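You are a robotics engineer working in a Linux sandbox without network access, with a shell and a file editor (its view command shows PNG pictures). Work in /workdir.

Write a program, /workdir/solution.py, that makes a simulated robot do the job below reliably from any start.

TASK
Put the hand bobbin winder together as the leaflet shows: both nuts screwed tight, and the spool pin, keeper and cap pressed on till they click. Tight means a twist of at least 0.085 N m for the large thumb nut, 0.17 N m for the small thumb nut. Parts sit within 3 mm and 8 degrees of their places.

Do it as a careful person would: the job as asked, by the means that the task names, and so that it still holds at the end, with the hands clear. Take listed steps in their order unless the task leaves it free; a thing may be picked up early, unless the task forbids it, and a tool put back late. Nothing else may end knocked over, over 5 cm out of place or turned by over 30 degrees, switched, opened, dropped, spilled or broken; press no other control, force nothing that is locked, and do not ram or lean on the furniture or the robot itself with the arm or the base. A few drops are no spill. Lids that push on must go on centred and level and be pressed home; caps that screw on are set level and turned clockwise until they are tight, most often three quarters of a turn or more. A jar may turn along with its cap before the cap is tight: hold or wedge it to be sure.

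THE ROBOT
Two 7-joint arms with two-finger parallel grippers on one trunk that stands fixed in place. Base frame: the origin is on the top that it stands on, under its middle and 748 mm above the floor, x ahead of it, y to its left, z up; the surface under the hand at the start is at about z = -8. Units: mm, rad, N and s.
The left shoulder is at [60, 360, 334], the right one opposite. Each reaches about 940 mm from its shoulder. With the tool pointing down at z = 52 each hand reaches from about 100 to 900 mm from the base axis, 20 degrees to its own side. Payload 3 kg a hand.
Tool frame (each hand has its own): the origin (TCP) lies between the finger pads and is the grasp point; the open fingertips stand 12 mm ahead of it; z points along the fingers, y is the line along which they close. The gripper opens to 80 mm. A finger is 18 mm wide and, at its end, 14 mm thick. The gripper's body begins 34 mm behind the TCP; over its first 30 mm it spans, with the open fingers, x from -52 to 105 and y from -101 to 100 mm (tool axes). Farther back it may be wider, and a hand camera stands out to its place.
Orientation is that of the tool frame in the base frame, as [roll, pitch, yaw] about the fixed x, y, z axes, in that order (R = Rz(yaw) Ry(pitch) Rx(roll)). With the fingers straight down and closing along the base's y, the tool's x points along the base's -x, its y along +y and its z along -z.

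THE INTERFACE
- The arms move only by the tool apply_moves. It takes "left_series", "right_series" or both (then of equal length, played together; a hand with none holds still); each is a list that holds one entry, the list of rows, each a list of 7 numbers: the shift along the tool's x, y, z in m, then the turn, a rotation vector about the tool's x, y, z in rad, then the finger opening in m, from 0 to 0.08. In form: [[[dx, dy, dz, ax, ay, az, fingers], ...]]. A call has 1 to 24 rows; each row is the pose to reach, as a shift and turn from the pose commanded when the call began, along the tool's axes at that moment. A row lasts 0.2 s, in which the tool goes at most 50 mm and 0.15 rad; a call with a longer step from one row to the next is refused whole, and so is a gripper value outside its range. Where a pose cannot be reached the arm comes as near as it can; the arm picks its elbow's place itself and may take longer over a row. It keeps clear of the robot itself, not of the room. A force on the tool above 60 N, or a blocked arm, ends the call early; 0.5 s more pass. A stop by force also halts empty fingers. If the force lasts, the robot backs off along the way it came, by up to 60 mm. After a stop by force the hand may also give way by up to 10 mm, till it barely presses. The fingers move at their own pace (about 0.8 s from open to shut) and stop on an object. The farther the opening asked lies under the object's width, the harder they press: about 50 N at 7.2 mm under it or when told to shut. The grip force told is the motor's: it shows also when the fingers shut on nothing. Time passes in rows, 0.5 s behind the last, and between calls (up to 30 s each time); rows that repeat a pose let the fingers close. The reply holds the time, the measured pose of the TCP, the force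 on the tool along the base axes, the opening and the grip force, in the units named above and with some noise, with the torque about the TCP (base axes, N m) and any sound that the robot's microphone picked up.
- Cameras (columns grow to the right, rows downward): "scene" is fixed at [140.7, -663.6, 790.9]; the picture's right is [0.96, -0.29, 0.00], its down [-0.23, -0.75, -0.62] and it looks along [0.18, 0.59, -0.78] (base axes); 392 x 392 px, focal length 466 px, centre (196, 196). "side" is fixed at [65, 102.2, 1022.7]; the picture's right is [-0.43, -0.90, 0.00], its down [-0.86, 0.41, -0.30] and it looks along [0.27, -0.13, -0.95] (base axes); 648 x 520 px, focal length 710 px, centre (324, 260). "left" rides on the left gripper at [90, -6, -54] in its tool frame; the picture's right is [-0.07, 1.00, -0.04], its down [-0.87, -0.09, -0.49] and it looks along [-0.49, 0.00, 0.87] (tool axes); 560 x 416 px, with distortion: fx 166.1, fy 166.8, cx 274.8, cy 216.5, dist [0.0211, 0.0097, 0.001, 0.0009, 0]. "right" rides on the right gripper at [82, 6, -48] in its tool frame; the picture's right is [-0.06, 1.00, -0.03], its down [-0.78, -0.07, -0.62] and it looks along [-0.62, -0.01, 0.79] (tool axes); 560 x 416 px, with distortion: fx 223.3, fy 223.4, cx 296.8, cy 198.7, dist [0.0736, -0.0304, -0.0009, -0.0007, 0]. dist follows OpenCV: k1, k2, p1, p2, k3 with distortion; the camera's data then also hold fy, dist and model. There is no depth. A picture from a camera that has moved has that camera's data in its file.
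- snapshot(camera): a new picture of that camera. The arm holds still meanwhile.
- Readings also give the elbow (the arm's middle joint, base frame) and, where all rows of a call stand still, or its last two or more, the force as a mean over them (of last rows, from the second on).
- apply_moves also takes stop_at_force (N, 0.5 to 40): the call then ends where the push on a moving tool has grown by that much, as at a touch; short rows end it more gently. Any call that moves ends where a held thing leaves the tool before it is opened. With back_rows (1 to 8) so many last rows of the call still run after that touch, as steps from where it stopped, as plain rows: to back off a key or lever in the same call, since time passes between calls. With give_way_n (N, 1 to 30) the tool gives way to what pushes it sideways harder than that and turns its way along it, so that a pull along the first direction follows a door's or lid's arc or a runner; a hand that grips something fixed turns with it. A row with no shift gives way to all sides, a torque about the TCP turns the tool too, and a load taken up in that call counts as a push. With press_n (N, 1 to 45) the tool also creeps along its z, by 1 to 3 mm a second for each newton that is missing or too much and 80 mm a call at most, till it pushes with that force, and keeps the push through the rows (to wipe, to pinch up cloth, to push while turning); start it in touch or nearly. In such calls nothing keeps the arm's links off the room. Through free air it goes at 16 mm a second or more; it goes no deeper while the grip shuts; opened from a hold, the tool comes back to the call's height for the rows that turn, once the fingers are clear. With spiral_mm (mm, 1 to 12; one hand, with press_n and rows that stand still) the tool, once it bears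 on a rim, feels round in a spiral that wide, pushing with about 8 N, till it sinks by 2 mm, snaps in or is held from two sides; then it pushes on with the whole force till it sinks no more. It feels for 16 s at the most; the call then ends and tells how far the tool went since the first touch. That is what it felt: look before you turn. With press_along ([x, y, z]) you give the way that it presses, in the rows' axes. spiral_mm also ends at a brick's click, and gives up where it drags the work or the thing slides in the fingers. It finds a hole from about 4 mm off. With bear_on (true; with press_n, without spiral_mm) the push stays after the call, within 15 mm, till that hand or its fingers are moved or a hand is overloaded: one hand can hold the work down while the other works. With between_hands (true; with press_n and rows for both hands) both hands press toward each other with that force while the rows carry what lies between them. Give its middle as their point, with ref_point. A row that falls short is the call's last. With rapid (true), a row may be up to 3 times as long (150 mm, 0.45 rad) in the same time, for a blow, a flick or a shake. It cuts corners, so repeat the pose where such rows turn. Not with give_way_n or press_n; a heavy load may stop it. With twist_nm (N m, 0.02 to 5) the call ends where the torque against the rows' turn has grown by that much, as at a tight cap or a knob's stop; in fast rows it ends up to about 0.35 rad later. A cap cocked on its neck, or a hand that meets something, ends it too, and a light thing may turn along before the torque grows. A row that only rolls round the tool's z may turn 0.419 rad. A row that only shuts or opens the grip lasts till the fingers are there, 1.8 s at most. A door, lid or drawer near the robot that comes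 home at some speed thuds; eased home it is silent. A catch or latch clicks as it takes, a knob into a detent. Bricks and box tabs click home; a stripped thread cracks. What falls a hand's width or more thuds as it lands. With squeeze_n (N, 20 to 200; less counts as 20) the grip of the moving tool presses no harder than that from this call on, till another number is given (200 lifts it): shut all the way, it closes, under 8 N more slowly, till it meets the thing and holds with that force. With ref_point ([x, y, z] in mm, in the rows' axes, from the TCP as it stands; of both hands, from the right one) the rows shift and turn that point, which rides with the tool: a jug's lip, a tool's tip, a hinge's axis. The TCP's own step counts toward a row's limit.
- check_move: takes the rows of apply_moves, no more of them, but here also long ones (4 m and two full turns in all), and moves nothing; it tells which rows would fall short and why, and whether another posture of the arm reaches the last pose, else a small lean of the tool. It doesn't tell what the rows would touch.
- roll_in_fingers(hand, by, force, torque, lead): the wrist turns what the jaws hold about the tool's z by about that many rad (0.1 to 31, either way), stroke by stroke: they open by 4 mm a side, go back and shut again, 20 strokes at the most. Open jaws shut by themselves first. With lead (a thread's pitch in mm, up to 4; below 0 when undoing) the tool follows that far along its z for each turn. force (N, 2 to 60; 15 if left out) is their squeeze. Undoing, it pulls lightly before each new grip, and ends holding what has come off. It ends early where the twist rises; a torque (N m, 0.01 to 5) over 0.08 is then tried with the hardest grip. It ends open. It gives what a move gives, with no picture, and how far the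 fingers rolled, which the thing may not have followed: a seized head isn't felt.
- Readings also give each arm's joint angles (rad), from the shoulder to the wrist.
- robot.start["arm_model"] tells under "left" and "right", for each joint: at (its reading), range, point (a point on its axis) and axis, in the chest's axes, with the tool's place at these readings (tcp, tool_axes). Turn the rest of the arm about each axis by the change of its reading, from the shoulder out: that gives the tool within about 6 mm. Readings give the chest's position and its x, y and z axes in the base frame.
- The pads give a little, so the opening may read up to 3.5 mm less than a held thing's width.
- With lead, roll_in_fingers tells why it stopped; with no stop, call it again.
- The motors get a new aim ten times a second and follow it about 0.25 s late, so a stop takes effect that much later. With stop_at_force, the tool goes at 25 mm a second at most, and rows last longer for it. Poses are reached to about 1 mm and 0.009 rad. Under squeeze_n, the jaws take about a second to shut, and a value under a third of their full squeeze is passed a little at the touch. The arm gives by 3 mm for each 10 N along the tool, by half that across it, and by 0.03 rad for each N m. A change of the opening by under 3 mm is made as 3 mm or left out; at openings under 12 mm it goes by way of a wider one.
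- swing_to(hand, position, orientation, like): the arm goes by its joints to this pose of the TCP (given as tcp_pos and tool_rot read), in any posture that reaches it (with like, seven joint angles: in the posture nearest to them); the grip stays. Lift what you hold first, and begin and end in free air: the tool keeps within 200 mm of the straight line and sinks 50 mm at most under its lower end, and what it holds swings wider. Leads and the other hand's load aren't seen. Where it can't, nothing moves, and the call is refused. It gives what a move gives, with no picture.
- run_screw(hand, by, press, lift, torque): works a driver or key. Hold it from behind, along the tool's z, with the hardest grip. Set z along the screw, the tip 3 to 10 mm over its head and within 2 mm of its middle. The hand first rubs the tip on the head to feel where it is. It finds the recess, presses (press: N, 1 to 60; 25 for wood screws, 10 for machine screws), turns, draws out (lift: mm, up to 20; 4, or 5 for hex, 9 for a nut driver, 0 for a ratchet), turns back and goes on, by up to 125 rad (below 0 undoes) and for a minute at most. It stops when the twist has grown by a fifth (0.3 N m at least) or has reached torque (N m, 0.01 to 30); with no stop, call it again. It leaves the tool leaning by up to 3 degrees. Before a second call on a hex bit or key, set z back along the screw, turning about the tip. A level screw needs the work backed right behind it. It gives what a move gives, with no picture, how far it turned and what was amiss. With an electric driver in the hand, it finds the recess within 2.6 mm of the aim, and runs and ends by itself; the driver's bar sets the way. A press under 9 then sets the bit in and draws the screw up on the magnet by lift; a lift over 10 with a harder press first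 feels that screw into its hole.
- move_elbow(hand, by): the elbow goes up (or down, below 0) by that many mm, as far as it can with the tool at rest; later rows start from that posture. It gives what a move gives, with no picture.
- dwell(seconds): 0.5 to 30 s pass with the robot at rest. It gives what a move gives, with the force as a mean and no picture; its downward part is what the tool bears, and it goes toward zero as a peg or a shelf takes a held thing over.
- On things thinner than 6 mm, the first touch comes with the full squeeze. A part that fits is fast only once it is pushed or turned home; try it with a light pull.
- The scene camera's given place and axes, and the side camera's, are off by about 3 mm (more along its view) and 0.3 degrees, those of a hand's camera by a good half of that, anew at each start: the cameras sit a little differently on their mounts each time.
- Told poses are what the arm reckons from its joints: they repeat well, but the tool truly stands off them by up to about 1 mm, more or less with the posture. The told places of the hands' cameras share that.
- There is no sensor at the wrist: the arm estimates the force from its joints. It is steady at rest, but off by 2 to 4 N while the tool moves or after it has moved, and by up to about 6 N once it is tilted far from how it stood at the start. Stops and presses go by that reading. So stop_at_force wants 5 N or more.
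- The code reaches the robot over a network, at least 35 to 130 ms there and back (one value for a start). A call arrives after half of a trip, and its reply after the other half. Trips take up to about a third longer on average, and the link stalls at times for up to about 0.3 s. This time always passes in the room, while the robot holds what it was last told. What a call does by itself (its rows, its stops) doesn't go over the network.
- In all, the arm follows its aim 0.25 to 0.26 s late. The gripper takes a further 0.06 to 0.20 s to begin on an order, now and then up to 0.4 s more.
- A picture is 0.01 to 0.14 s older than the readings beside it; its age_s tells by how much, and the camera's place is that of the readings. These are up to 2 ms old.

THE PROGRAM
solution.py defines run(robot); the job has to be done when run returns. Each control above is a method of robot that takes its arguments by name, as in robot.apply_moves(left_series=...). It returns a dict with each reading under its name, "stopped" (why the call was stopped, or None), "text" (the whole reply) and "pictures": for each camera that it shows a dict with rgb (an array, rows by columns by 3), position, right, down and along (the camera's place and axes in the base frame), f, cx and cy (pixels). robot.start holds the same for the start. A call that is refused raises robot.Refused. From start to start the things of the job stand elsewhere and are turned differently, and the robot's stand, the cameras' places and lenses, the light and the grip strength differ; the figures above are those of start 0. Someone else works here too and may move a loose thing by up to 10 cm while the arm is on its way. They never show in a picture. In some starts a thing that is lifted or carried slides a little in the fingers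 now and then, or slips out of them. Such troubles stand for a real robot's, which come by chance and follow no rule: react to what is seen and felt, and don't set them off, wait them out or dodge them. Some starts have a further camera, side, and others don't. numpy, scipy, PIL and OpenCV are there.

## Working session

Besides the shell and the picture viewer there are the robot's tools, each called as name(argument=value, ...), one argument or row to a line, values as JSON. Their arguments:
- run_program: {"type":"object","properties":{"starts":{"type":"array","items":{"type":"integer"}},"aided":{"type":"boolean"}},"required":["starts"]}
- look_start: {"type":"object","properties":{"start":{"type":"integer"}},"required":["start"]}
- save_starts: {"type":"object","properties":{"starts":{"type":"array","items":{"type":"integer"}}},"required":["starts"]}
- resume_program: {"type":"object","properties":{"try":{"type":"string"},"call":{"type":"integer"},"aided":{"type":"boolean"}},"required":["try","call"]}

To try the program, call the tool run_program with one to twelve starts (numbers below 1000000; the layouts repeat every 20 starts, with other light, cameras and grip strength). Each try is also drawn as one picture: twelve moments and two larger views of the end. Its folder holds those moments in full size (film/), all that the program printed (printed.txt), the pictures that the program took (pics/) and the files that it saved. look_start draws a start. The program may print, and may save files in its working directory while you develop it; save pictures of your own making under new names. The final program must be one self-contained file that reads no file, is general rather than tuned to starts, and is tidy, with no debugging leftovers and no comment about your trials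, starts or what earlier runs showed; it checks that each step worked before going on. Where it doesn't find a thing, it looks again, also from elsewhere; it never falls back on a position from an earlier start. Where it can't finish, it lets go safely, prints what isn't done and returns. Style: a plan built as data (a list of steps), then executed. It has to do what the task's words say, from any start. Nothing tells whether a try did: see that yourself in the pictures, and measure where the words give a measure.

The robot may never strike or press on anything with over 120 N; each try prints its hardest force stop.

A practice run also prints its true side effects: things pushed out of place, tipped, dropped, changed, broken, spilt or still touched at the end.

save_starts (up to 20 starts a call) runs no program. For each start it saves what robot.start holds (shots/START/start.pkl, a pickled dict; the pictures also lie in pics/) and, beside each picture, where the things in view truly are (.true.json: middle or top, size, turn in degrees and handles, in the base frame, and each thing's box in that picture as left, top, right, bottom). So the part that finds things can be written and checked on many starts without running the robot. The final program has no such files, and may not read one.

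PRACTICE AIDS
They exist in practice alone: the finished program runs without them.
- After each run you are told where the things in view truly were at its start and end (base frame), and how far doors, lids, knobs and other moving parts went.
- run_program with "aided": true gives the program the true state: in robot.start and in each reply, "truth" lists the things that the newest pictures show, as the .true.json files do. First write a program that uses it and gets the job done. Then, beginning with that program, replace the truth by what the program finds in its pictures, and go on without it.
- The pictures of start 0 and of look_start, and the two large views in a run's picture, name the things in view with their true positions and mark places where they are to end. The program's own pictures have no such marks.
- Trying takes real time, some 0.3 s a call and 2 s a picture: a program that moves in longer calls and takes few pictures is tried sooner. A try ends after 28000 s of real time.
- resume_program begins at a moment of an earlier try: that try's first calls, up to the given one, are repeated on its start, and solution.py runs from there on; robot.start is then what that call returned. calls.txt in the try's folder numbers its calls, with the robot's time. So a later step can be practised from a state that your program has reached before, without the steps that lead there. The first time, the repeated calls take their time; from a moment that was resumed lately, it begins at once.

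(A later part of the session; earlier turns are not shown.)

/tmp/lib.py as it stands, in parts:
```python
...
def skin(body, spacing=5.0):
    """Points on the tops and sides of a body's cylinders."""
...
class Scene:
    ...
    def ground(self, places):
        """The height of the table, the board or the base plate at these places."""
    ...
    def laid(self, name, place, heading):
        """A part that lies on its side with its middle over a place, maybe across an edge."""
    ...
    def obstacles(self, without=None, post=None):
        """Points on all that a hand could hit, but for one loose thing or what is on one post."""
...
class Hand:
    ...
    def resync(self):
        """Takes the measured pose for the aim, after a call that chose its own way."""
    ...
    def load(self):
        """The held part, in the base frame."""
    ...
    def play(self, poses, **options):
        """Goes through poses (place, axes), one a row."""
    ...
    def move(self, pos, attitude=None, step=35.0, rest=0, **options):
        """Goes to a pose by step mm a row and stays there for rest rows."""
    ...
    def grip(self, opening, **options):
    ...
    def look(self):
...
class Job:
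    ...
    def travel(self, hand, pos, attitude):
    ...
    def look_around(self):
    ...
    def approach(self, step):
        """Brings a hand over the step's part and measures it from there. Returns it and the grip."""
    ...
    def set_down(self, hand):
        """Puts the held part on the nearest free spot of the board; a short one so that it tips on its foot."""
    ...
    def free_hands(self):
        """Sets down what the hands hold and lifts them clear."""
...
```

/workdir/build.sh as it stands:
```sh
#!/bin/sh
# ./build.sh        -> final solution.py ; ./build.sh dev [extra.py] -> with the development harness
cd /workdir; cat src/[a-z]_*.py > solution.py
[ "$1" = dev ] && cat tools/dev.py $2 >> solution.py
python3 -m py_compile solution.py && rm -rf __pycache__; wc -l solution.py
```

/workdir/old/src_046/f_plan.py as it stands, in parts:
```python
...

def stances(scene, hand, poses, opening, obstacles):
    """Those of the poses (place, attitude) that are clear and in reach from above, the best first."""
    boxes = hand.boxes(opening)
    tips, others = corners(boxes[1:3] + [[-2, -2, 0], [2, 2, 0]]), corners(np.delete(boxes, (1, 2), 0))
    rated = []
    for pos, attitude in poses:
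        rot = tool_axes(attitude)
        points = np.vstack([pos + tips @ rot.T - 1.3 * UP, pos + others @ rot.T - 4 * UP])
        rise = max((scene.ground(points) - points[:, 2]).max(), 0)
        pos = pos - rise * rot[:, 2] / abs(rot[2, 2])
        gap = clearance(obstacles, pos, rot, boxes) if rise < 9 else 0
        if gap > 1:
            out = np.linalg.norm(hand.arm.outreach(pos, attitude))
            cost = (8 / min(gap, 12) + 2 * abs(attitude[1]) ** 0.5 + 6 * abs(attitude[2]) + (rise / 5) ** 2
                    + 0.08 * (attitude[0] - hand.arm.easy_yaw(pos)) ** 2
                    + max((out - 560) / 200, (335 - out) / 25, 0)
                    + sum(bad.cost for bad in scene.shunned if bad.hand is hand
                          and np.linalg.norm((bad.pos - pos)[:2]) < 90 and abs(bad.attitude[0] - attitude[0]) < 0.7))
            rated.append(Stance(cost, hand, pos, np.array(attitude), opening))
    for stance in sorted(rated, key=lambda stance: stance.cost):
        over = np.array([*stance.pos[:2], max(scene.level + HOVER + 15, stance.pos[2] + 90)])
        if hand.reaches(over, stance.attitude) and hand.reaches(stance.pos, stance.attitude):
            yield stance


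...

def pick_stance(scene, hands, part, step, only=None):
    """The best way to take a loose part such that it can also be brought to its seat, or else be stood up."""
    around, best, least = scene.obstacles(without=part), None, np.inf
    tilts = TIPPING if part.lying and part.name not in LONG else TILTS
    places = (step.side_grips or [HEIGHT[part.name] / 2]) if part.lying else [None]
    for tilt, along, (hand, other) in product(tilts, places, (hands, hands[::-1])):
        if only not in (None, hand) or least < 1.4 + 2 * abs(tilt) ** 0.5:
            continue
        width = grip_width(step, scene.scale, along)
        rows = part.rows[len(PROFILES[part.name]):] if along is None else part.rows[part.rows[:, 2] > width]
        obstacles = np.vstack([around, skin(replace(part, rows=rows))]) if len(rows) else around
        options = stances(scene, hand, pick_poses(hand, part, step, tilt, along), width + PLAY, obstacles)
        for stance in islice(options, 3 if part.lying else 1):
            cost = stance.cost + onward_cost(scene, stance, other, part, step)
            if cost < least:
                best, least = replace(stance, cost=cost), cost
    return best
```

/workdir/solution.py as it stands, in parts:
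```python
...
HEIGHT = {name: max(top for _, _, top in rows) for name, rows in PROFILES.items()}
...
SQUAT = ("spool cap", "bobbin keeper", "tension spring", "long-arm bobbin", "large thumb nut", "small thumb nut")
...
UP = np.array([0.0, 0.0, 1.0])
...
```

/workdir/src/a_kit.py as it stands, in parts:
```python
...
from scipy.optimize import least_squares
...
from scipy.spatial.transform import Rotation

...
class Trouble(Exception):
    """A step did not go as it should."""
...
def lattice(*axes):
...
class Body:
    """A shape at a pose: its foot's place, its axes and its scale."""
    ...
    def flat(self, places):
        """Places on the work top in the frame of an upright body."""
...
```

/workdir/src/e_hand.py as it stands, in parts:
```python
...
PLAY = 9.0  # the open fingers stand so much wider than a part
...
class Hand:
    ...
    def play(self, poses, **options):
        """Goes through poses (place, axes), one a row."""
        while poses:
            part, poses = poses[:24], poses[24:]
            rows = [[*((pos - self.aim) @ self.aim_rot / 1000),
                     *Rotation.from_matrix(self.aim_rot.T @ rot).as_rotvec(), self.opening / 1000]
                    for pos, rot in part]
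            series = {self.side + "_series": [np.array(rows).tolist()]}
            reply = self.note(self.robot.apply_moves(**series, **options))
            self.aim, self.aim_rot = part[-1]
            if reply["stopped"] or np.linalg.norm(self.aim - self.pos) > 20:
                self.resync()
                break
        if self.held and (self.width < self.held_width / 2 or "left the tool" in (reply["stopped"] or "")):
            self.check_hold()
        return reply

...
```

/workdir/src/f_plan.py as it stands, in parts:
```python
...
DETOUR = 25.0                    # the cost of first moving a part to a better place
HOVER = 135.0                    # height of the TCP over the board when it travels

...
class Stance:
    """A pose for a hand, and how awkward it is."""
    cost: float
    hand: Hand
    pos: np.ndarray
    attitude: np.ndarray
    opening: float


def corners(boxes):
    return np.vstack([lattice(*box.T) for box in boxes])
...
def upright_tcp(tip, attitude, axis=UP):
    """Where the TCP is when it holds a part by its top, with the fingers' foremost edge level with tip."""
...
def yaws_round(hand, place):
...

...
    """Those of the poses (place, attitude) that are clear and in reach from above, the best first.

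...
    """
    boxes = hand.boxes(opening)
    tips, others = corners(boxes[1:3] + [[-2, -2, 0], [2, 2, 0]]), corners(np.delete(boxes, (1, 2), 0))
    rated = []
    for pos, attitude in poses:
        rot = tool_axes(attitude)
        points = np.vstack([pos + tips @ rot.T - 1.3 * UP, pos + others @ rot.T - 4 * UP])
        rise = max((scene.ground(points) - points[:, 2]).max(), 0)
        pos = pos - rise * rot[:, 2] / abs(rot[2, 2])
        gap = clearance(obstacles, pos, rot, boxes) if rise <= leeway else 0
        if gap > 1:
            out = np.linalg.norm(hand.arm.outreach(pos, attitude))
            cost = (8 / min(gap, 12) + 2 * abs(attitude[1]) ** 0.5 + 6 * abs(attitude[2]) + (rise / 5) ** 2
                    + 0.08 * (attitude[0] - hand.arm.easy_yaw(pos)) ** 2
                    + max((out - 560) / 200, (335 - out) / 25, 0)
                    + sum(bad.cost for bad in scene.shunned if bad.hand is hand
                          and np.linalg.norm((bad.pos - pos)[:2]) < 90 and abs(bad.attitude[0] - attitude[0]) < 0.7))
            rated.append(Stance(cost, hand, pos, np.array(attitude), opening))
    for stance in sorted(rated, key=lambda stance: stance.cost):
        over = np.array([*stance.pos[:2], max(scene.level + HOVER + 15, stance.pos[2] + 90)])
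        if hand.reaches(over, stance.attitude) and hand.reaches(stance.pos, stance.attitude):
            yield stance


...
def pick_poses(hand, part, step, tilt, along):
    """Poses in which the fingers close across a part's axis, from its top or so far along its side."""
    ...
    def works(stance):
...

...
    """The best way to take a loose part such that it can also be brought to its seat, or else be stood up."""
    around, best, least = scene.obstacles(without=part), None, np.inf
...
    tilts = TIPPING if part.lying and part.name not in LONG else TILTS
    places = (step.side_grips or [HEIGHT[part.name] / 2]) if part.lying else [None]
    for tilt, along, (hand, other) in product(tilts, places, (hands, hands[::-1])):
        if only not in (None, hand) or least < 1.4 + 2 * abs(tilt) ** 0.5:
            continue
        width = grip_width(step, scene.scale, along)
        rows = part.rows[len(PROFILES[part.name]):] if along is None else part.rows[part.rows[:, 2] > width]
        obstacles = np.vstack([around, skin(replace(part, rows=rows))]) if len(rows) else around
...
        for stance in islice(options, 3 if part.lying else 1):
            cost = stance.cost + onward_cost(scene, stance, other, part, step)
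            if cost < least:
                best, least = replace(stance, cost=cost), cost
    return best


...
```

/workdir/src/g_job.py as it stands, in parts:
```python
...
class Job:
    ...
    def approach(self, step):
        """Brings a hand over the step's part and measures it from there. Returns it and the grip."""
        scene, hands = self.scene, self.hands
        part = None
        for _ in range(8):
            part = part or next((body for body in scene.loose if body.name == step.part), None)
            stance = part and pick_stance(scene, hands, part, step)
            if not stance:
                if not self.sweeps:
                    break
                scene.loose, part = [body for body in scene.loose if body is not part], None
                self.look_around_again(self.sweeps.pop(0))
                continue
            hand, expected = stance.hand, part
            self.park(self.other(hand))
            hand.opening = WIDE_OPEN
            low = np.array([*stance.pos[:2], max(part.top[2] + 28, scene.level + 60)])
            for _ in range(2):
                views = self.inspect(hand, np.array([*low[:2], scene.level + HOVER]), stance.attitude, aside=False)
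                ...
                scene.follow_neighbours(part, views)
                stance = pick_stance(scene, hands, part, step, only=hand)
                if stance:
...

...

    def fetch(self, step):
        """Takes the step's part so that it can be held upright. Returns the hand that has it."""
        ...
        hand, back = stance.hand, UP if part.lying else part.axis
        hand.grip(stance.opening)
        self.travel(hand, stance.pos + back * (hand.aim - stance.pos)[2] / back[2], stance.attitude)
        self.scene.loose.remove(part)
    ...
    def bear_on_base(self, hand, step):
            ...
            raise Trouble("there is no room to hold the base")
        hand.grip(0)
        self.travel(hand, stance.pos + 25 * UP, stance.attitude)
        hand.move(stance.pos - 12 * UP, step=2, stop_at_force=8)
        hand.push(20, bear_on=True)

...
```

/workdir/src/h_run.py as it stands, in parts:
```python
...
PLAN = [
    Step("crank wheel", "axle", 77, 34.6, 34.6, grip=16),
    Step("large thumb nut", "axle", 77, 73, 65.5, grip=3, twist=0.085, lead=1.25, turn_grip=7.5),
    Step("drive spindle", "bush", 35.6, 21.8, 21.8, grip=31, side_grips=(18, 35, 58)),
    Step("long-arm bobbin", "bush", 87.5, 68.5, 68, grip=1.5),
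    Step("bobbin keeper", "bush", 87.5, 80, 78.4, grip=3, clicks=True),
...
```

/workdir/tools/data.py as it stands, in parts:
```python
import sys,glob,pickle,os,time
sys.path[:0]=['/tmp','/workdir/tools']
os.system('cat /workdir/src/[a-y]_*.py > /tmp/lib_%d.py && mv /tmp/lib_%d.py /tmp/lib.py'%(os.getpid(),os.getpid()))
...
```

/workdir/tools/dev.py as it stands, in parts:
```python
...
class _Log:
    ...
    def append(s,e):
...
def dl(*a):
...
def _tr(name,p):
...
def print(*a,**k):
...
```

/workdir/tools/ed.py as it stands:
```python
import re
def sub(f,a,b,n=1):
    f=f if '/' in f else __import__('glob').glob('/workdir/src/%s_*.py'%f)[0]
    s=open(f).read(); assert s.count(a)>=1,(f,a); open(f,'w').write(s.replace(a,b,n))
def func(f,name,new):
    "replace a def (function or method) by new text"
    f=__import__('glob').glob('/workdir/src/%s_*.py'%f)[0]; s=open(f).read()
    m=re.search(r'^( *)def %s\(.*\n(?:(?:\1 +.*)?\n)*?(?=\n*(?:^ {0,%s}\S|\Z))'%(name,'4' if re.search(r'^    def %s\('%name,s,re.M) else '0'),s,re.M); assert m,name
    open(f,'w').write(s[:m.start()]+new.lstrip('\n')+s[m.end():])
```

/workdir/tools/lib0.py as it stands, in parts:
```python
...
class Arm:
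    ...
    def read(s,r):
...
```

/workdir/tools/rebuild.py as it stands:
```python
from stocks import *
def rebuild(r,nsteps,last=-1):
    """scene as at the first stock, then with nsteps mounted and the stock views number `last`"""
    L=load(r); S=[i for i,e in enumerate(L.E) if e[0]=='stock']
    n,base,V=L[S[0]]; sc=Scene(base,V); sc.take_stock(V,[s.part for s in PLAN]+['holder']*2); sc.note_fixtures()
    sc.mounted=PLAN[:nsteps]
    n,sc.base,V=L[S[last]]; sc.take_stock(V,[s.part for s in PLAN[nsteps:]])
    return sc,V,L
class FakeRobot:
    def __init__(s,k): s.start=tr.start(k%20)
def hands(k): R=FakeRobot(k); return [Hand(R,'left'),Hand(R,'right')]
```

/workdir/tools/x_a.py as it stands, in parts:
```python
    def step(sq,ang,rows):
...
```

View /workdir/v/a.png

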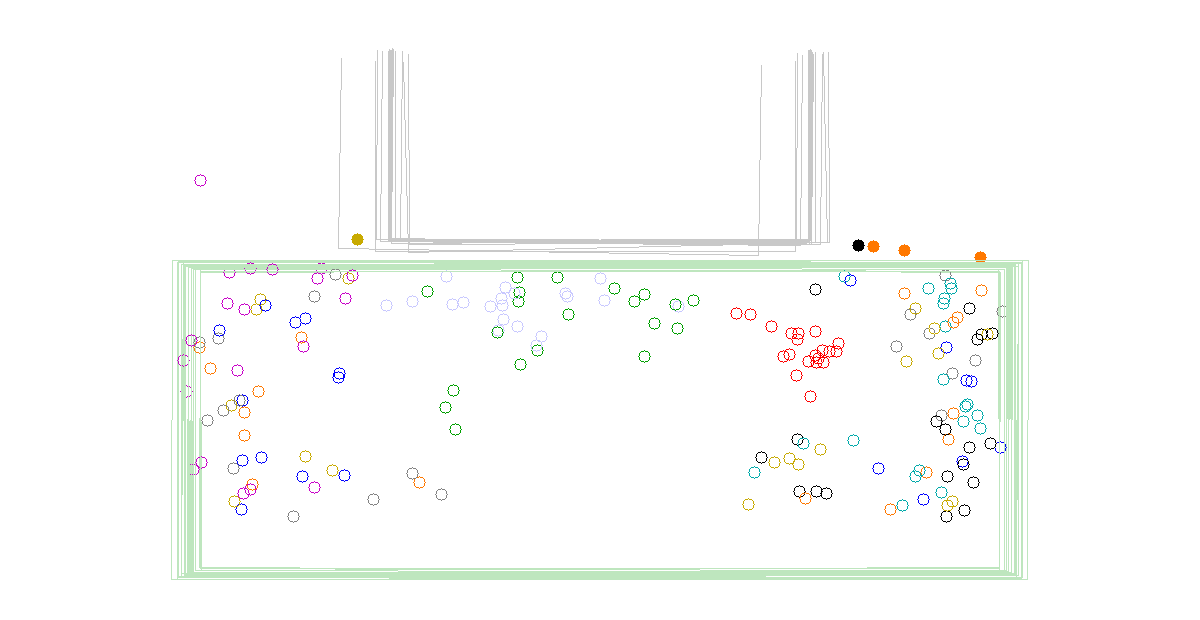

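```bash
cd /workdir && python3 - <<'E'
import sys; sys.path.insert(0,'/workdir/tools'); sys.dont_write_bytecode=True
from ed import *
if 'def slide_stance' not in open('src/f_plan.py').read():
    sub('f','''def stances(scene, hand, poses, opening, obstacles):
    """Those of the poses (place, attitude) that are clear and in reach from above, the best first."""
''','''def stances(scene, hand, poses, opening, obstacles, leeway=9.0):
    """Those of the poses (place, attitude) that are clear and in reach from above, the best first.

    To keep the fingers off the ground, a pose may be raised by as much as the leeway.
    """
''')
    sub('f','if rise < 9 else 0','if rise <= leeway else 0')
    sub('f','''        options = stances(scene, hand, pick_poses(hand, part, step, tilt, along), width + PLAY, obstacles)
''','''        bite = min(4.5, 0.55 * HEIGHT[part.name]) + 5 * abs(tilt)
        leeway = 9.0 if part.lying else np.clip((HEIGHT[part.name] - step.grip) * scene.scale - bite, 0, 9)
        options = stances(scene, hand, pick_poses(hand, part, step, tilt, along), width + PLAY, obstacles, leeway)
''')
    sub('f','''                best, least = replace(stance, cost=cost), cost
    return best
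''','''                best, least = replace(stance, cost=cost), cost
    return best


def slide_stance(scene, hands, part, step):
    """How to draw a part out of a corner by its top: a pose for the shut fingers and their shift, or None."""
    around, rim = scene.obstacles(without=part), skin(part)
    summit = rim[rim[:, 2] > rim[:, 2].max() - 1].mean(0)
    near = around[np.linalg.norm(around - summit, axis=1) < 160]
    options = []
    for distance, heading in lattice((35, 70), np.arange(0, 2 * np.pi, np.pi / 8)):
        way = np.linspace(0, distance, 8)[:, None] * (np.cos(heading), np.sin(heading), 0)
        even = all((scene.ground(rim + shift) < rim[:, 2] + 2).all() for shift in way[1:])
        even &= bool(part.lying) or np.ptp(scene.ground(summit + way)) < 1
        if even and cdist(near, np.vstack(rim[::3] + way[1:, None])).min(initial=np.inf) > 4:
            then = pick_stance(scene, hands, part, step, shift=way[-1])
            for hand in hands if then else ():
                attitudes = [(yaw, tilt, 0) for yaw in yaws_round(hand, summit) for tilt in (0, 0.15, 0.3, -0.3, -0.6)]
                poses = [(upright_tcp(summit, attitude), attitude) for attitude in attitudes]
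                for stance in islice(stances(scene, hand, poses, 0, np.vstack(around - way[[0, 3, 7], None])), 1):
                    options.append((stance.cost + then.cost + distance / 50, stance, way[-1]))
    return min(options, key=lambda option: option[0])[1:] if options else None
''')
    sub('f','''def pick_stance(scene, hands, part, step, only=None):
    """The best way to take a loose part such that it can also be brought to its seat, or else be stood up."""
    around, best, least = scene.obstacles(without=part), None, np.inf
''','''def pick_stance(scene, hands, part, step, only=None, shift=0.0):
    """The best way to take a loose part such that it can also be brought to its seat, or else be stood up."""
    around, best, least = scene.obstacles(without=part), None, np.inf
    part = replace(part, pos=part.pos + shift)
''')
    sub('a','from scipy.spatial.transform','from scipy.spatial.distance import cdist\nfrom scipy.spatial.transform')
E
cat > tools/mc.py <<'E'
# Monte Carlo: random places for one part; how often is there no grip / no slide?
from rebuild import *
from multiprocessing import Pool
from scipy.spatial.distance import cdist
MODE=sys.argv[1]
def one(seed):
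    rng=np.random.default_rng(seed); k=seed%20; sc=pickle.load(open('/workdir/v/scenes/%d.pkl'%k,'rb')); H=hands(k)
    i=9 if 'pin' in MODE else rng.choice([1,3,4,7,8,11]); st=PLAN[i]
    for s in PLAN[:i+1]: sc.loose.remove(next(b for b in sc.loose if b.name==s.part))
    sc.mounted=PLAN[:i]; O=sc.obstacles(); O=O[O[:,2]<sc.level+60]
    while 1:
        x,y=(rng.uniform(150,300),rng.uniform(110,200)) if 'corner' in MODE else (rng.uniform(150,430),rng.uniform(-100,185))
        p=(sc.board.pos+sc.base.rot@(x*(-1 if i==9 else rng.choice([-1,1])),y,0))[:2]
        b=sc.laid(st.part,p,rng.uniform(0,6.28)) if i==9 else Body(st.part,[*p,sc.ground(p)],np.eye(3),sc.scale)
        S=skin(b); f=sc.leaflet.flat(p)
        if cdist(S[:,:2],O[:,:2]).min()>10 and (i==9 or np.ptp(sc.ground(S))<1) and not(abs(f[0])<210 and f[1]>0): break
    sc.loose.append(b); s=pick_stance(sc,H,b,st)
    if s and s.cost<20: return None
    t=time.time(); d=slide_stance(sc,H,b,st)
    return seed,st.part,p.round(),f.round(),s and round(s.cost),d and (d[0].hand.side,round(d[0].cost,1),d[0].attitude,d[1].round()),round(time.time()-t)
with Pool(2) as p:
    for x in p.imap(one,range(int(sys.argv[2]))):
        if x: print(*x,flush=True)
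E
./py <<'E'
from rebuild import *
sc=pickle.load(open('/workdir/v/sc175.pkl','rb')); H=hands(15); st=PLAN[8]; b=[b for b in sc.loose if b.name==st.part][0]
print(pick_stance(sc,H,b,st)); t=time.time(); s,d=slide_stance(sc,H,b,st); print(s.hand.side,s.cost,s.pos,s.attitude,d,time.time()-t)
E
timeout 500 ./py all 300 < tools/mc.py
```

```text
None
left 1.992609686527889 [526.03 177.99  20.05] [-1.16  0.3   0.  ] [13.39 32.34  0.  ] 4.573391675949097
126 long-arm bobbin [269. 380.] [-410. -234.] None ('right', np.float64(1.7), array([2.28, 0.  , 0.  ]), array([-25.,  25.,   0.])) 8
266 bobbin keeper [507. 258.] [-265.   -9.] None ('left', np.float64(1.2), array([-0.61,  0.  ,  0.  ]), array([25., 25.,  0.])) 4
275 long-arm bobbin [ 198. -410.] [ 374. -268.] None None 5
```

```bash
cd /workdir && python3 - <<'E'
import sys; sys.path.insert(0,'/workdir/tools'); sys.dont_write_bytecode=True
from ed import *
if 'def next_stance' not in open('src/f_plan.py').read():
    sub('f','''    opening: float

''','''    opening: float
    slide: np.ndarray = None  # where shut fingers are to draw a part from there

''')
    sub('f','HOVER = 135.0 ','CRAMPED = 6.5                    # the cost of a grip at which it may be better to slide the part first\nHOVER = 135.0 ')
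    sub('f','''def pick_stance(scene, hands, part, step, only=None, shift=0.0):''','''def pick_stance(scene, hands, part, step, only=None, slide=0.0):''')
    sub('f','part.pos + shift)','part.pos + slide)')
    func('f','slide_stance','''
def slide_stances(scene, hands, part, step, only=None):
    """Poses for shut fingers on a part's top that draw it to a place where it can be taken."""
    around, shell = scene.obstacles(without=part), skin(part)
    summit = shell[shell[:, 2] > shell[:, 2].max() - 1].mean(0)
    near = around[np.linalg.norm(around - summit, axis=1) < 160]
    for distance, heading in lattice((35, 70), np.arange(0, 2 * np.pi, np.pi / 8)):
        way = np.linspace(0, distance, 8)[:, None, None] * (np.cos(heading), np.sin(heading), 0)
        swept = np.vstack(shell[::3] + way[1:])
        if ((scene.ground(swept) > swept[:, 2] + 2).any() or np.ptp(scene.ground(summit + way)) > 1
                or (cdist(near, swept) < 4).any()):
            continue
        then = pick_stance(scene, hands, part, step, slide=way[-1, 0])
        for hand in hands:
            if then and only in (None, hand):
                attitudes = [(yaw, tilt, 0) for yaw in yaws_round(hand, summit) for tilt in (0, 0.15, 0.3, -0.3, -0.6)]
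                poses = [(upright_tcp(summit, attitude), attitude) for attitude in attitudes]
                for stance in islice(stances(scene, hand, poses, 0, np.vstack(around - way[[0, 3, 7]])), 1):
                    cost = stance.cost + then.cost + distance / 35 + len(scene.shunned)
                    yield replace(stance, cost=cost, slide=way[-1, 0])


def next_stance(scene, hands, part, step, only=None):
    """How to take a loose part, or to slide it where it stands too cramped for that; None if neither works."""
    options = [stance for stance in [pick_stance(scene, hands, part, step, only)] if stance]
    if not options or options[0].cost > CRAMPED and part.name in (*SQUAT, "spool pin"):
        options += slide_stances(scene, hands, part, step, only)
    return min(options, key=lambda stance: stance.cost, default=None)
''')
    sub('g','stance = part and pick_stance(scene, hands, part, step)','stance = part and next_stance(scene, hands, part, step)')
    sub('g','stance = pick_stance(scene, hands, part, step, only=hand)','stance = next_stance(scene, hands, part, step, only=hand)')
    sub('g','''    def fetch(self, step):''','''    def touch_down(self, stance):
        """Sets the shut fingers on what is under them."""
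        stance.hand.grip(0)
        self.travel(stance.hand, stance.pos + 25 * UP, stance.attitude)
        stance.hand.move(stance.pos - 12 * UP, step=2, stop_at_force=8)

    def fetch(self, step):''')
    sub('g','''        hand.grip(stance.opening)
        self.travel(hand, stance.pos + back''','''        if stance.slide is not None:
            self.touch_down(stance)
            hand.push(8, stance.slide)
            part.pos += stance.slide
            raise Trouble("it stood too cramped and has been slid out first")
        hand.grip(stance.opening)
        self.travel(hand, stance.pos + back''')
    sub('g','''        hand.grip(0)
        self.travel(hand, stance.pos + 25 * UP, stance.attitude)
        hand.move(stance.pos - 12 * UP, step=2, stop_at_force=8)
        hand.push(20''','''        self.touch_down(stance)
        hand.push(20''')
    func('e','push','''
    def push(self, force, slide=np.zeros(3), **options):
        """Pushes straight down, and slides sideways meanwhile."""
        places = np.linspace(self.aim, self.aim + slide, 6 + int(np.linalg.norm(slide) / 5))
        self.play([(pos, self.aim_rot) for pos in places],
                  press_n=force, press_along=(-self.aim_rot[2]).tolist(), **options)
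        self.resync()
''')
E
cat > tools/x_slide.py <<'E'

def _run(robot):
    job=Job(robot,PLAN); job.look_around(); sc=job.scene
    global next_stance
    ns=next_stance
    for i in (8,1,3,4,7,11,9):
        st=PLAN[i]; dl('STEP',st.part); job.sweeps=[0]
        next_stance=lambda *a,**k:min(slide_stances(*a,**k),key=lambda s:s.cost,default=None)
        try:
            part,s=job.approach(st); h=s.hand; p=part.middle
            job.touch_down(s); h.push(8,s.slide); part.pos+=s.slide
            h.move(h.aim+70*UP,step=10); h.grip(80); h.look()
            dl('SLID',st.part,h.side,s.attitude,s.slide.round(),_tr(st.part,part.middle))
            if i==8:
                next_stance=ns; h=job.fetch(st); dl('SLID fetched',h.width); job.set_down(h)
        except job.mishaps as e: dl('SLID fail',st.part,e)
        job.free_hands()
E
./build.sh dev tools/x_slide.py; (timeout 250 ./py corner 60 < <(sed 's/d=slide_stance(sc,H,b,st)/d=next_stance(sc,H,b,st)/; s/d and (d\[0\].*,round(time/d and (d.hand.side,round(d.cost),d.attitude,d.slide),round(time/' tools/mc.py > /tmp/mc.py; cp /tmp/mc.py tools/mc.py; cat /tmp/mc.py)); timeout 300 ./py pin 120 < tools/mc.py
```

```text
1879 solution.py
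19 tension spring [497.  71.] [-178.  -30.] None ('left', 6, array([-0.77,  0.3 ,  0.  ]), array([-64.67,  26.79,   0.  ])) 9
33 spool cap [574. 313.] [-241.   13.] None ('left', 6, array([-0.88,  0.3 ,  0.  ]), array([ 0., 35.,  0.])) 3
36 bobbin keeper [ 571. -193.] [231.  11.] None None 4
38 long-arm bobbin [587. 258.] [-245.   12.] None ('left', 5, array([-0.98,  0.3 ,  0.  ]), array([13.39, 32.34,  0.  ])) 4
57 large thumb nut [545. 244.] [-234.    0.] None ('left', 6, array([-0.42,  0.3 ,  0.  ]), array([26.79, 64.67,  0.  ])) 3
6 spool pin [531. 236.] [-241.   13.] None ('left', 5, array([-1. ,  0.3,  0. ]), array([26.79, 64.67,  0.  ])) 7
12 spool pin [230. 382.] [-338. -246.] 28 ('right', 28, array([2.49, 0.  , 0.  ]), None) 14
72 spool pin [195. 427.] [-385. -277.] None None 6
```

run_program(
  starts=[175,181,183,198],
  aided=true,
)

```text
start 175: the program ran to its end; ended at 512 s after 233 calls; force stops 0; side effects: none; picture: runs/051_start175/film.png
truly, at the start (base frame, mm): crank wheel middle [392.0, -269.0, 19.0], turned -161.0 degrees; drive spindle middle [445.0, -103.0, 32.0], turned 2.0 degrees; long-arm bobbin middle [249.0, -319.0, 6.0], turned -135.0 degrees; tension disc middle [349.0, 196.0, 15.0], turned -105.0 degrees; tension disc middle [355.0, 262.0, 15.0], turned 94.0 degrees; tension spring middle [297.0, -388.0, 9.0], turned 91.0 degrees; large spool middle [458.0, 26.0, 30.0], turned 22.0 degrees; large thumb nut middle [236.0, -387.0, 8.0], turned -128.0 degrees; bobbin keeper middle [343.0, 308.0, 8.0], turned -173.0 degrees; small thumb nut middle [526.0, 177.0, -1.0], turned 175.0 degrees; spool pin middle [425.0, 241.0, 13.0], turned 34.0 degrees; spool cap middle [427.0, -409.0, 9.0], turned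 -16.0 degrees; bobbin winder leaflet middle [599.0, -73.0, 125.0], turned -95.0 degrees; project board middle [326.0, -47.0, 6.0], turned -95.0 degrees; winder base middle [293.0, -44.0, 38.0], turned -95.0 degrees
truly, at the end (base frame, mm): crank wheel middle [392.0, -269.0, 19.0], turned -161.0 degrees; drive spindle middle [445.0, -103.0, 32.0], turned 2.0 degrees; long-arm bobbin middle [238.0, -291.0, 6.0], turned -135.0 degrees; tension disc middle [349.0, 196.0, 15.0], turned -105.0 degrees; tension disc middle [355.0, 262.0, 15.0], turned 94.0 degrees; tension spring middle [309.0, -356.0, 9.0], turned 91.0 degrees; large spool middle [458.0, 26.0, 30.0], turned 22.0 degrees; large thumb nut middle [261.0, -378.0, 8.0], turned -127.0 degrees; bobbin keeper middle [347.0, 309.0, 8.0], turned -174.0 degrees; small thumb nut middle [440.0, 289.0, 8.0], turned -167.0 degrees; spool pin middle [439.0, 226.0, 14.0], turned -51.0 degrees; spool cap middle [436.0, -390.0, 9.0], turned -17.0 degrees
confirmed 0 real 486 cpu 138 mem 258

start 181: the program ran to its end; ended at 553 s after 242 calls; force stops 2, the hardest at 83 N; side effects: none; picture: runs/051_start181/film.png
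truly, at the start (base frame, mm): crank wheel middle [388.0, -160.0, 22.0], turned -123.0 degrees; drive spindle middle [441.0, -33.0, 36.0], turned 71.0 degrees; long-arm bobbin middle [291.0, -308.0, 10.0], turned -60.0 degrees; tension disc middle [308.0, 297.0, 19.0], turned 102.0 degrees; tension disc middle [305.0, 362.0, 19.0], turned -69.0 degrees; tension spring middle [429.0, 345.0, 13.0], turned 110.0 degrees; large spool middle [427.0, 208.0, 34.0], turned 139.0 degrees; large thumb nut middle [306.0, -142.0, 12.0], turned -10.0 degrees; bobbin keeper middle [496.0, -317.0, 3.0], turned 2.0 degrees; small thumb nut middle [416.0, 403.0, 12.0], turned -81.0 degrees; spool pin middle [331.0, 469.0, 13.0], turned 82.0 degrees; spool cap middle [346.0, -308.0, 13.0], turned -11.0 degrees; bobbin winder leaflet middle [580.0, 117.0, 128.0], turned -88.0 degrees; project board middle [318.0, 56.0, 9.0], turned -88.0 degrees; winder base middle [286.0, 55.0, 41.0], turned -88.0 degrees
truly, at the end (base frame, mm): crank wheel middle [388.0, -160.0, 22.0], turned -123.0 degrees; drive spindle middle [441.0, -33.0, 36.0], turned 71.0 degrees; long-arm bobbin middle [278.0, -278.0, 10.0], turned -60.0 degrees; tension disc middle [308.0, 297.0, 19.0], turned 102.0 degrees; tension disc middle [305.0, 362.0, 19.0], turned -69.0 degrees; tension spring middle [443.0, 375.0, 13.0], turned 109.0 degrees; large spool middle [427.0, 208.0, 34.0], turned 139.0 degrees; large thumb nut middle [279.0, -132.0, 12.0], turned -10.0 degrees; bobbin keeper middle [509.0, -317.0, 3.0], turned 3.0 degrees; small thumb nut middle [368.0, 349.0, 12.0], turned -116.0 degrees; spool pin middle [338.0, 472.0, 13.0], turned 25.0 degrees; spool cap middle [369.0, -311.0, 13.0], turned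 -11.0 degrees; laundry tub middle [556.0, -840.0, 33.0], turned -84.0 degrees
confirmed 0 real 543 cpu 173 mem 257

start 183: the program ran to its end; ended at 532 s after 242 calls; force stops 0; side effects: none; picture: runs/051_start183/film.png
truly, at the start (base frame, mm): crank wheel middle [396.0, -235.0, 28.0], turned -110.0 degrees; drive spindle middle [400.0, 64.0, 42.0], turned -28.0 degrees; long-arm bobbin middle [293.0, 361.0, 15.0], turned 29.0 degrees; tension disc middle [333.0, 253.0, 24.0], turned -84.0 degrees; tension disc middle [333.0, 321.0, 24.0], turned -83.0 degrees; tension spring middle [278.0, 192.0, 17.0], turned 71.0 degrees; large spool middle [470.0, 1.0, 40.0], turned -23.0 degrees; large thumb nut middle [502.0, -258.0, 7.0], turned 18.0 degrees; bobbin keeper middle [497.0, -303.0, 7.0], turned 105.0 degrees; small thumb nut middle [286.0, -172.0, 16.0], turned 51.0 degrees; spool pin middle [472.0, 371.0, 16.0], turned -174.0 degrees; spool cap middle [342.0, -365.0, 18.0], turned -14.0 degrees; bobbin winder leaflet middle [605.0, -1.0, 133.0], turned -91.0 degrees; project board middle [330.0, 2.0, 14.0], turned -91.0 degrees; winder base middle [296.0, 3.0, 47.0], turned -91.0 degrees
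truly, at the end (base frame, mm): crank wheel middle [396.0, -235.0, 28.0], turned -110.0 degrees; drive spindle middle [400.0, 64.0, 42.0], turned -28.0 degrees; long-arm bobbin middle [287.0, 346.0, 15.0], turned 29.0 degrees; tension disc middle [333.0, 253.0, 24.0], turned -84.0 degrees; tension disc middle [333.0, 321.0, 24.0], turned -83.0 degrees; tension spring middle [254.0, 168.0, 17.0], turned 71.0 degrees; large spool middle [470.0, 1.0, 40.0], turned -23.0 degrees; large thumb nut middle [524.0, -278.0, 7.0], turned 18.0 degrees; bobbin keeper middle [516.0, -321.0, 7.0], turned 106.0 degrees; small thumb nut middle [233.0, -263.0, 16.0], turned 45.0 degrees; spool pin middle [473.0, 365.0, 16.0], turned -98.0 degrees; spool cap middle [329.0, -333.0, 18.0], turned -14.0 degrees; laundry tub middle [521.0, -905.0, 38.0], turned -87.0 degrees
confirmed 0 real 488 cpu 135 mem 257

start 198: the program ran to its end; ended at 517 s after 226 calls; force stops 0; side effects: none; picture: runs/051_start198/film.png
truly, at the start (base frame, mm): crank wheel middle [437.0, -196.0, 24.0], turned -84.0 degrees; drive spindle middle [498.0, -18.0, 38.0], turned -97.0 degrees; long-arm bobbin middle [440.0, 280.0, 11.0], turned -16.0 degrees; tension disc middle [394.0, 280.0, 20.0], turned 105.0 degrees; tension disc middle [397.0, 350.0, 20.0], turned 97.0 degrees; tension spring middle [418.0, 382.0, 14.0], turned -127.0 degrees; large spool middle [505.0, 153.0, 36.0], turned 69.0 degrees; large thumb nut middle [340.0, -367.0, 13.0], turned 92.0 degrees; bobbin keeper middle [542.0, -259.0, 3.0], turned 53.0 degrees; small thumb nut middle [457.0, -316.0, 13.0], turned -90.0 degrees; spool pin middle [480.0, 426.0, 12.0], turned -76.0 degrees; spool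 cap middle [311.0, -291.0, 14.0], turned 134.0 degrees; bobbin winder leaflet middle [657.0, 10.0, 128.0], turned -93.0 degrees; project board middle [382.0, 22.0, 10.0], turned -93.0 degrees; winder base middle [347.0, 24.0, 44.0], turned -93.0 degrees
truly, at the end (base frame, mm): crank wheel middle [437.0, -196.0, 24.0], turned -84.0 degrees; drive spindle middle [498.0, -18.0, 38.0], turned -97.0 degrees; long-arm bobbin middle [464.0, 303.0, 11.0], turned -16.0 degrees; tension disc middle [394.0, 280.0, 20.0], turned 105.0 degrees; tension disc middle [398.0, 350.0, 20.0], turned 97.0 degrees; tension spring middle [419.0, 412.0, 14.0], turned -127.0 degrees; large spool middle [505.0, 153.0, 36.0], turned 69.0 degrees; large thumb nut middle [327.0, -335.0, 13.0], turned 92.0 degrees; bobbin keeper middle [564.0, -281.0, 3.0], turned 52.0 degrees; small thumb nut middle [453.0, -359.0, 13.0], turned -96.0 degrees; spool pin middle [507.0, 428.0, 12.0], turned 13.0 degrees; spool cap middle [297.0, -259.0, 14.0], turned 134.0 degrees; laundry tub middle [540.0, -891.0, 32.0], turned -89.0 degrees
confirmed 0 real 487 cpu 136 mem 257
```

```bash
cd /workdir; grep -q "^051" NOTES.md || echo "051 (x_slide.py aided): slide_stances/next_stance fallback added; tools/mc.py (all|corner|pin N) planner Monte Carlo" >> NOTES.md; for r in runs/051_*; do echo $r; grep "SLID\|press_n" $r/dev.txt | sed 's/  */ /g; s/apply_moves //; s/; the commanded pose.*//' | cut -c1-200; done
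```

```text
runs/051_start175
 143 #75 left {'press_n': 8} [541.4, 210.5, 18.8] F [0.2, -4.1, 7.7] M -0.06 w 0.0 
 147 #78 SLID small thumb nut left [-1.16 0.3 0. ] [13. 32. 0.] TRUE-est [ 2.1 -5.3 0.3] tilt 0
 165 #92 SLID fetched 22.0
 224 #113 left {'press_n': 8} [264.4, -375.8, 26.7] F [-5.0, -1.2, 8.0] M 0.21 w 0.0 
 228 #116 SLID large thumb nut left [-3.13 0. 0. ] [32. 13. 0.] TRUE-est [-6.4 -4.2 0.6] tilt 0
 281 #136 left {'press_n': 8} [237.6, -290.2, 23.8] F [3.5, -5.6, 7.5] M 0.18 w 0.0 
 285 #139 SLID long-arm bobbin left [-2.28 0. 0. ] [-13. 32. 0.] TRUE-est [ 2.3 -4.1 -1. ] tilt 0
 339 #161 right {'press_n': 8} [378.3, 308.4, 17.0] F [1.2, 2.7, -1.0] M 0.08 w 0.0 
 343 #164 SLID bobbin keeper right [1.95 0. 0. ] [35. 0. 0.] TRUE-est [-31.4 1.2 0.3] tilt 0
 404 #182 right {'press_n': 8} [310.8, -356.6, 31.1] F [-0.3, -1.6, 9.2] M 0.23 w 0.0 
 408 #185 SLID tension spring right [-0.53 -0.6 0. ] [13. 32. 0.] TRUE-est [-0.8 -0.6 0.3] tilt 0
 454 #200 right {'press_n': 8} [440.1, -375.2, 29.4] F [-0.9, -1.2, 6.4] M -0.21 w 0.0 
 457 #203 SLID spool cap right [0.65 0. 0. ] [13. 32. 0.] TRUE-est [ -4.7 -13.9 -0.1] tilt 0
 497 #219 left {'press_n': 8} [409.5, 190.7, 47.4] F [1.6, -0.6, 4.2] M 0.09 w 0.0 
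 501 #222 SLID spool pin left [-1.15 0. 0. ] [ -0. -35. 0.] TRUE-est [11.9 22.9 0.1] tilt 102
runs/051_start181
 157 #74 left {'press_n': 8} [423.2, 404.4, 17.8] F [1.4, -1.5, -0.9] M 0.11 w 0.0 stopped in row 5 (left hand): the force on the tool passed its limit at 60 N (the readings are from after the stop)
 161 #77 SLID small thumb nut left [-0.66 0. 0. ] [35. 0. 0.] TRUE-est [-71.2 -73.8 1.3] tilt 0
 206 #103 SLID fetched 22.2
 266 #126 left {'press_n': 8} [277.1, -129.7, 30.0] F [8.5, -1.6, 6.2] M 0.01 w 0.0 
 270 #129 SLID large thumb nut left [-1.9 0. 0. ] [-32. 13. 0.] TRUE-est [ 4.8 -3.8 1. ] tilt 0
 322 #150 left {'press_n': 8} [279.5, -279.5, 27.0] F [3.5, -6.7, 8.0] M 0.08 w 0.0 
 326 #153 SLID long-arm bobbin left [-2.02 0. 0. ] [-13. 32. 0.] TRUE-est [ 0.2 -2.2 0.8] tilt 0
 370 #172 right {'press_n': 8} [515.6, -317.5, 21.4] F [-3.2, 2.1, 3.5] M 0.15 w 0.4 stopped in row 10 (right hand): the force on the tool passed its limit at 83 N (the readings are from after the sto
 373 #175 SLID bobbin keeper right [0.88 0. 0. ] [35. 0. 0.] TRUE-est [-22.1 0.5 1.7] tilt 0
 420 #190 left {'press_n': 8} [443.2, 377.2, 32.2] F [0.2, -4.6, 9.4] M 0.15 w 0.0 
 424 #193 SLID tension spring left [-0.82 0. 0. ] [13. 32. 0.] TRUE-est [-0.1 -2.5 2. ] tilt 0
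 470 #212 left {'press_n': 8} [379.8, -310.1, 32.6] F [-7.7, 0.8, 8.2] M 0.04 w 0.0 
 474 #215 SLID spool cap left [-1.95 0. 0. ] [35. 0. 0.] TRUE-est [-12.4 -2.4 1.8] tilt 0
 541 #234 left {'press_n': 8} [363.0, 452.2, 48.3] F [0.3, 0.1, 3.6] M 0.1 w 0.0 
 545 #237 SLID spool pin left [-0.25 -0.3 0. ] [35. 0. 0.] TRUE-est [-25.8 2.4 0.5] tilt 109
runs/051_start183
 154 #78 left {'press_n': 8} [252.9, -172.8, 35.4] F [3.0, 2.1, 9.0] M -0.05 w 0.0 
 158 #81 SLID small thumb nut left [-2.35 0. 0. ] [-35. 0. 0.] TRUE-est [15.4 -0.3 -0.4] tilt 0
 181 #96 SLID fetched 22.9
 231 #119 right {'press_n': 8} [528.0, -280.2, 25.7] F [-5.3, 4.1, 9.2] M -0.01 w 0.0 
 235 #122 SLID large thumb nut right [1.01 0. 0. ] [ 25. -25. 0.] TRUE-est [-3. 4.1 0.6] tilt 0
 289 #142 right {'press_n': 8} [280.7, 332.4, 32.0] F [3.4, 6.2, 9.5] M 0.09 w 0.0 
 293 #145 SLID long-arm bobbin right [2.04 0. 0. ] [-13. -32. 0.] TRUE-est [ 7.9 17.5 -0.3] tilt 0
 336 #164 right {'press_n': 8} [522.1, -327.2, 25.9] F [-5.9, 4.7, 8.6] M 0.1 w 0.0 
 340 #167 SLID bobbin keeper right [0.71 0. 0. ] [ 25. -25. 0.] TRUE-est [-5.8 6.9 0.7] tilt 0
 394 #187 right {'press_n': 8} [255.0, 169.5, 37.1] F [3.3, 2.2, 8.9] M 0.03 w 0.0 
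 398 #190 SLID tension spring right [2.38 0. 0. ] [-25. -25. 0.] TRUE-est [ 0.9 0.7 -0.2] tilt 0
 461 #212 left {'press_n': 8} [328.8, -336.2, 38.3] F [-0.8, -2.4, 6.3] M 0.11 w 0.0 
 465 #215 SLID spool cap left [-1.99 0. 0. ] [-13. 32. 0.] TRUE-est [ 1.1 -0.1 0.6] tilt 0
 520 #234 left {'press_n': 8} [508.3, 353.5, 47.8] F [-1.1, 0.6, 8.0] M -0.02 w 0.0 
 523 #237 SLID spool pin left [-0.73 0. 0. ] [ 13. -32. 0.] TRUE-est [-11. 15.9 0.3] tilt 94
runs/051_start198
 156 #75 right {'press_n': 8} [492.2, -315.2, 31.8] F [-2.6, 0.2, 9.1] M 0.03 w 0.0 
 160 #78 SLID small thumb nut right [0.9 0. 0. ] [35. 0. 0.] TRUE-est [-2.2 -0.2 1. ] tilt 0
 176 #90 SLID fetched 23.8
 237 #110 left {'press_n': 8} [328.0, -337.5, 31.1] F [-0.8, -3.4, 7.8] M -0.03 w 0.0 
 241 #113 SLID large thumb nut left [-1.99 0. 0. ] [-13. 32. 0.] TRUE-est [0.5 0.3 1.7] tilt 0
 290 #132 left {'press_n': 8} [464.0, 304.0, 28.5] F [-4.4, -2.6, 7.3] M -0.02 w 0.0 
 294 #135 SLID long-arm bobbin left [-1.19 0. 0. ] [25. 25. 0.] TRUE-est [-0.2 -1.8 -0.2] tilt 0
 339 #155 right {'press_n': 8} [568.0, -282.2, 22.2] F [-2.4, 4.1, 10.3] M 0.02 w 0.0 
 343 #158 SLID bobbin keeper right [0.99 0. 0. ] [ 25. -25. 0.] TRUE-est [-3.2 2.5 1.3] tilt 0
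 389 #174 left {'press_n': 8} [418.3, 416.4, 33.3] F [-2.1, -4.8, 9.1] M -0.14 w 0.0 
 393 #177 SLID tension spring left [-2.12 0. 0. ] [ 0. 35. 0.] TRUE-est [ 2.1 -5. 0.5] tilt 0
 444 #196 left {'press_n': 8} [297.4, -259.4, 34.1] F [-0.7, -3.9, 6.6] M -0.13 w 0.0 
 448 #199 SLID spool cap left [-1.99 0. 0. ] [-13. 32. 0.] TRUE-est [-0.6 -1.4 0.4] tilt 0
 504 #218 left {'press_n': 8} [524.3, 466.8, 44.9] F [-0.3, -2.3, 6.2] M -0.05 w 0.0 
 508 #221 SLID spool pin left [-0.57 0. 0. ] [32. 13. 0.] TRUE-est [-18.1 -14.1 0.3] tilt 95
```

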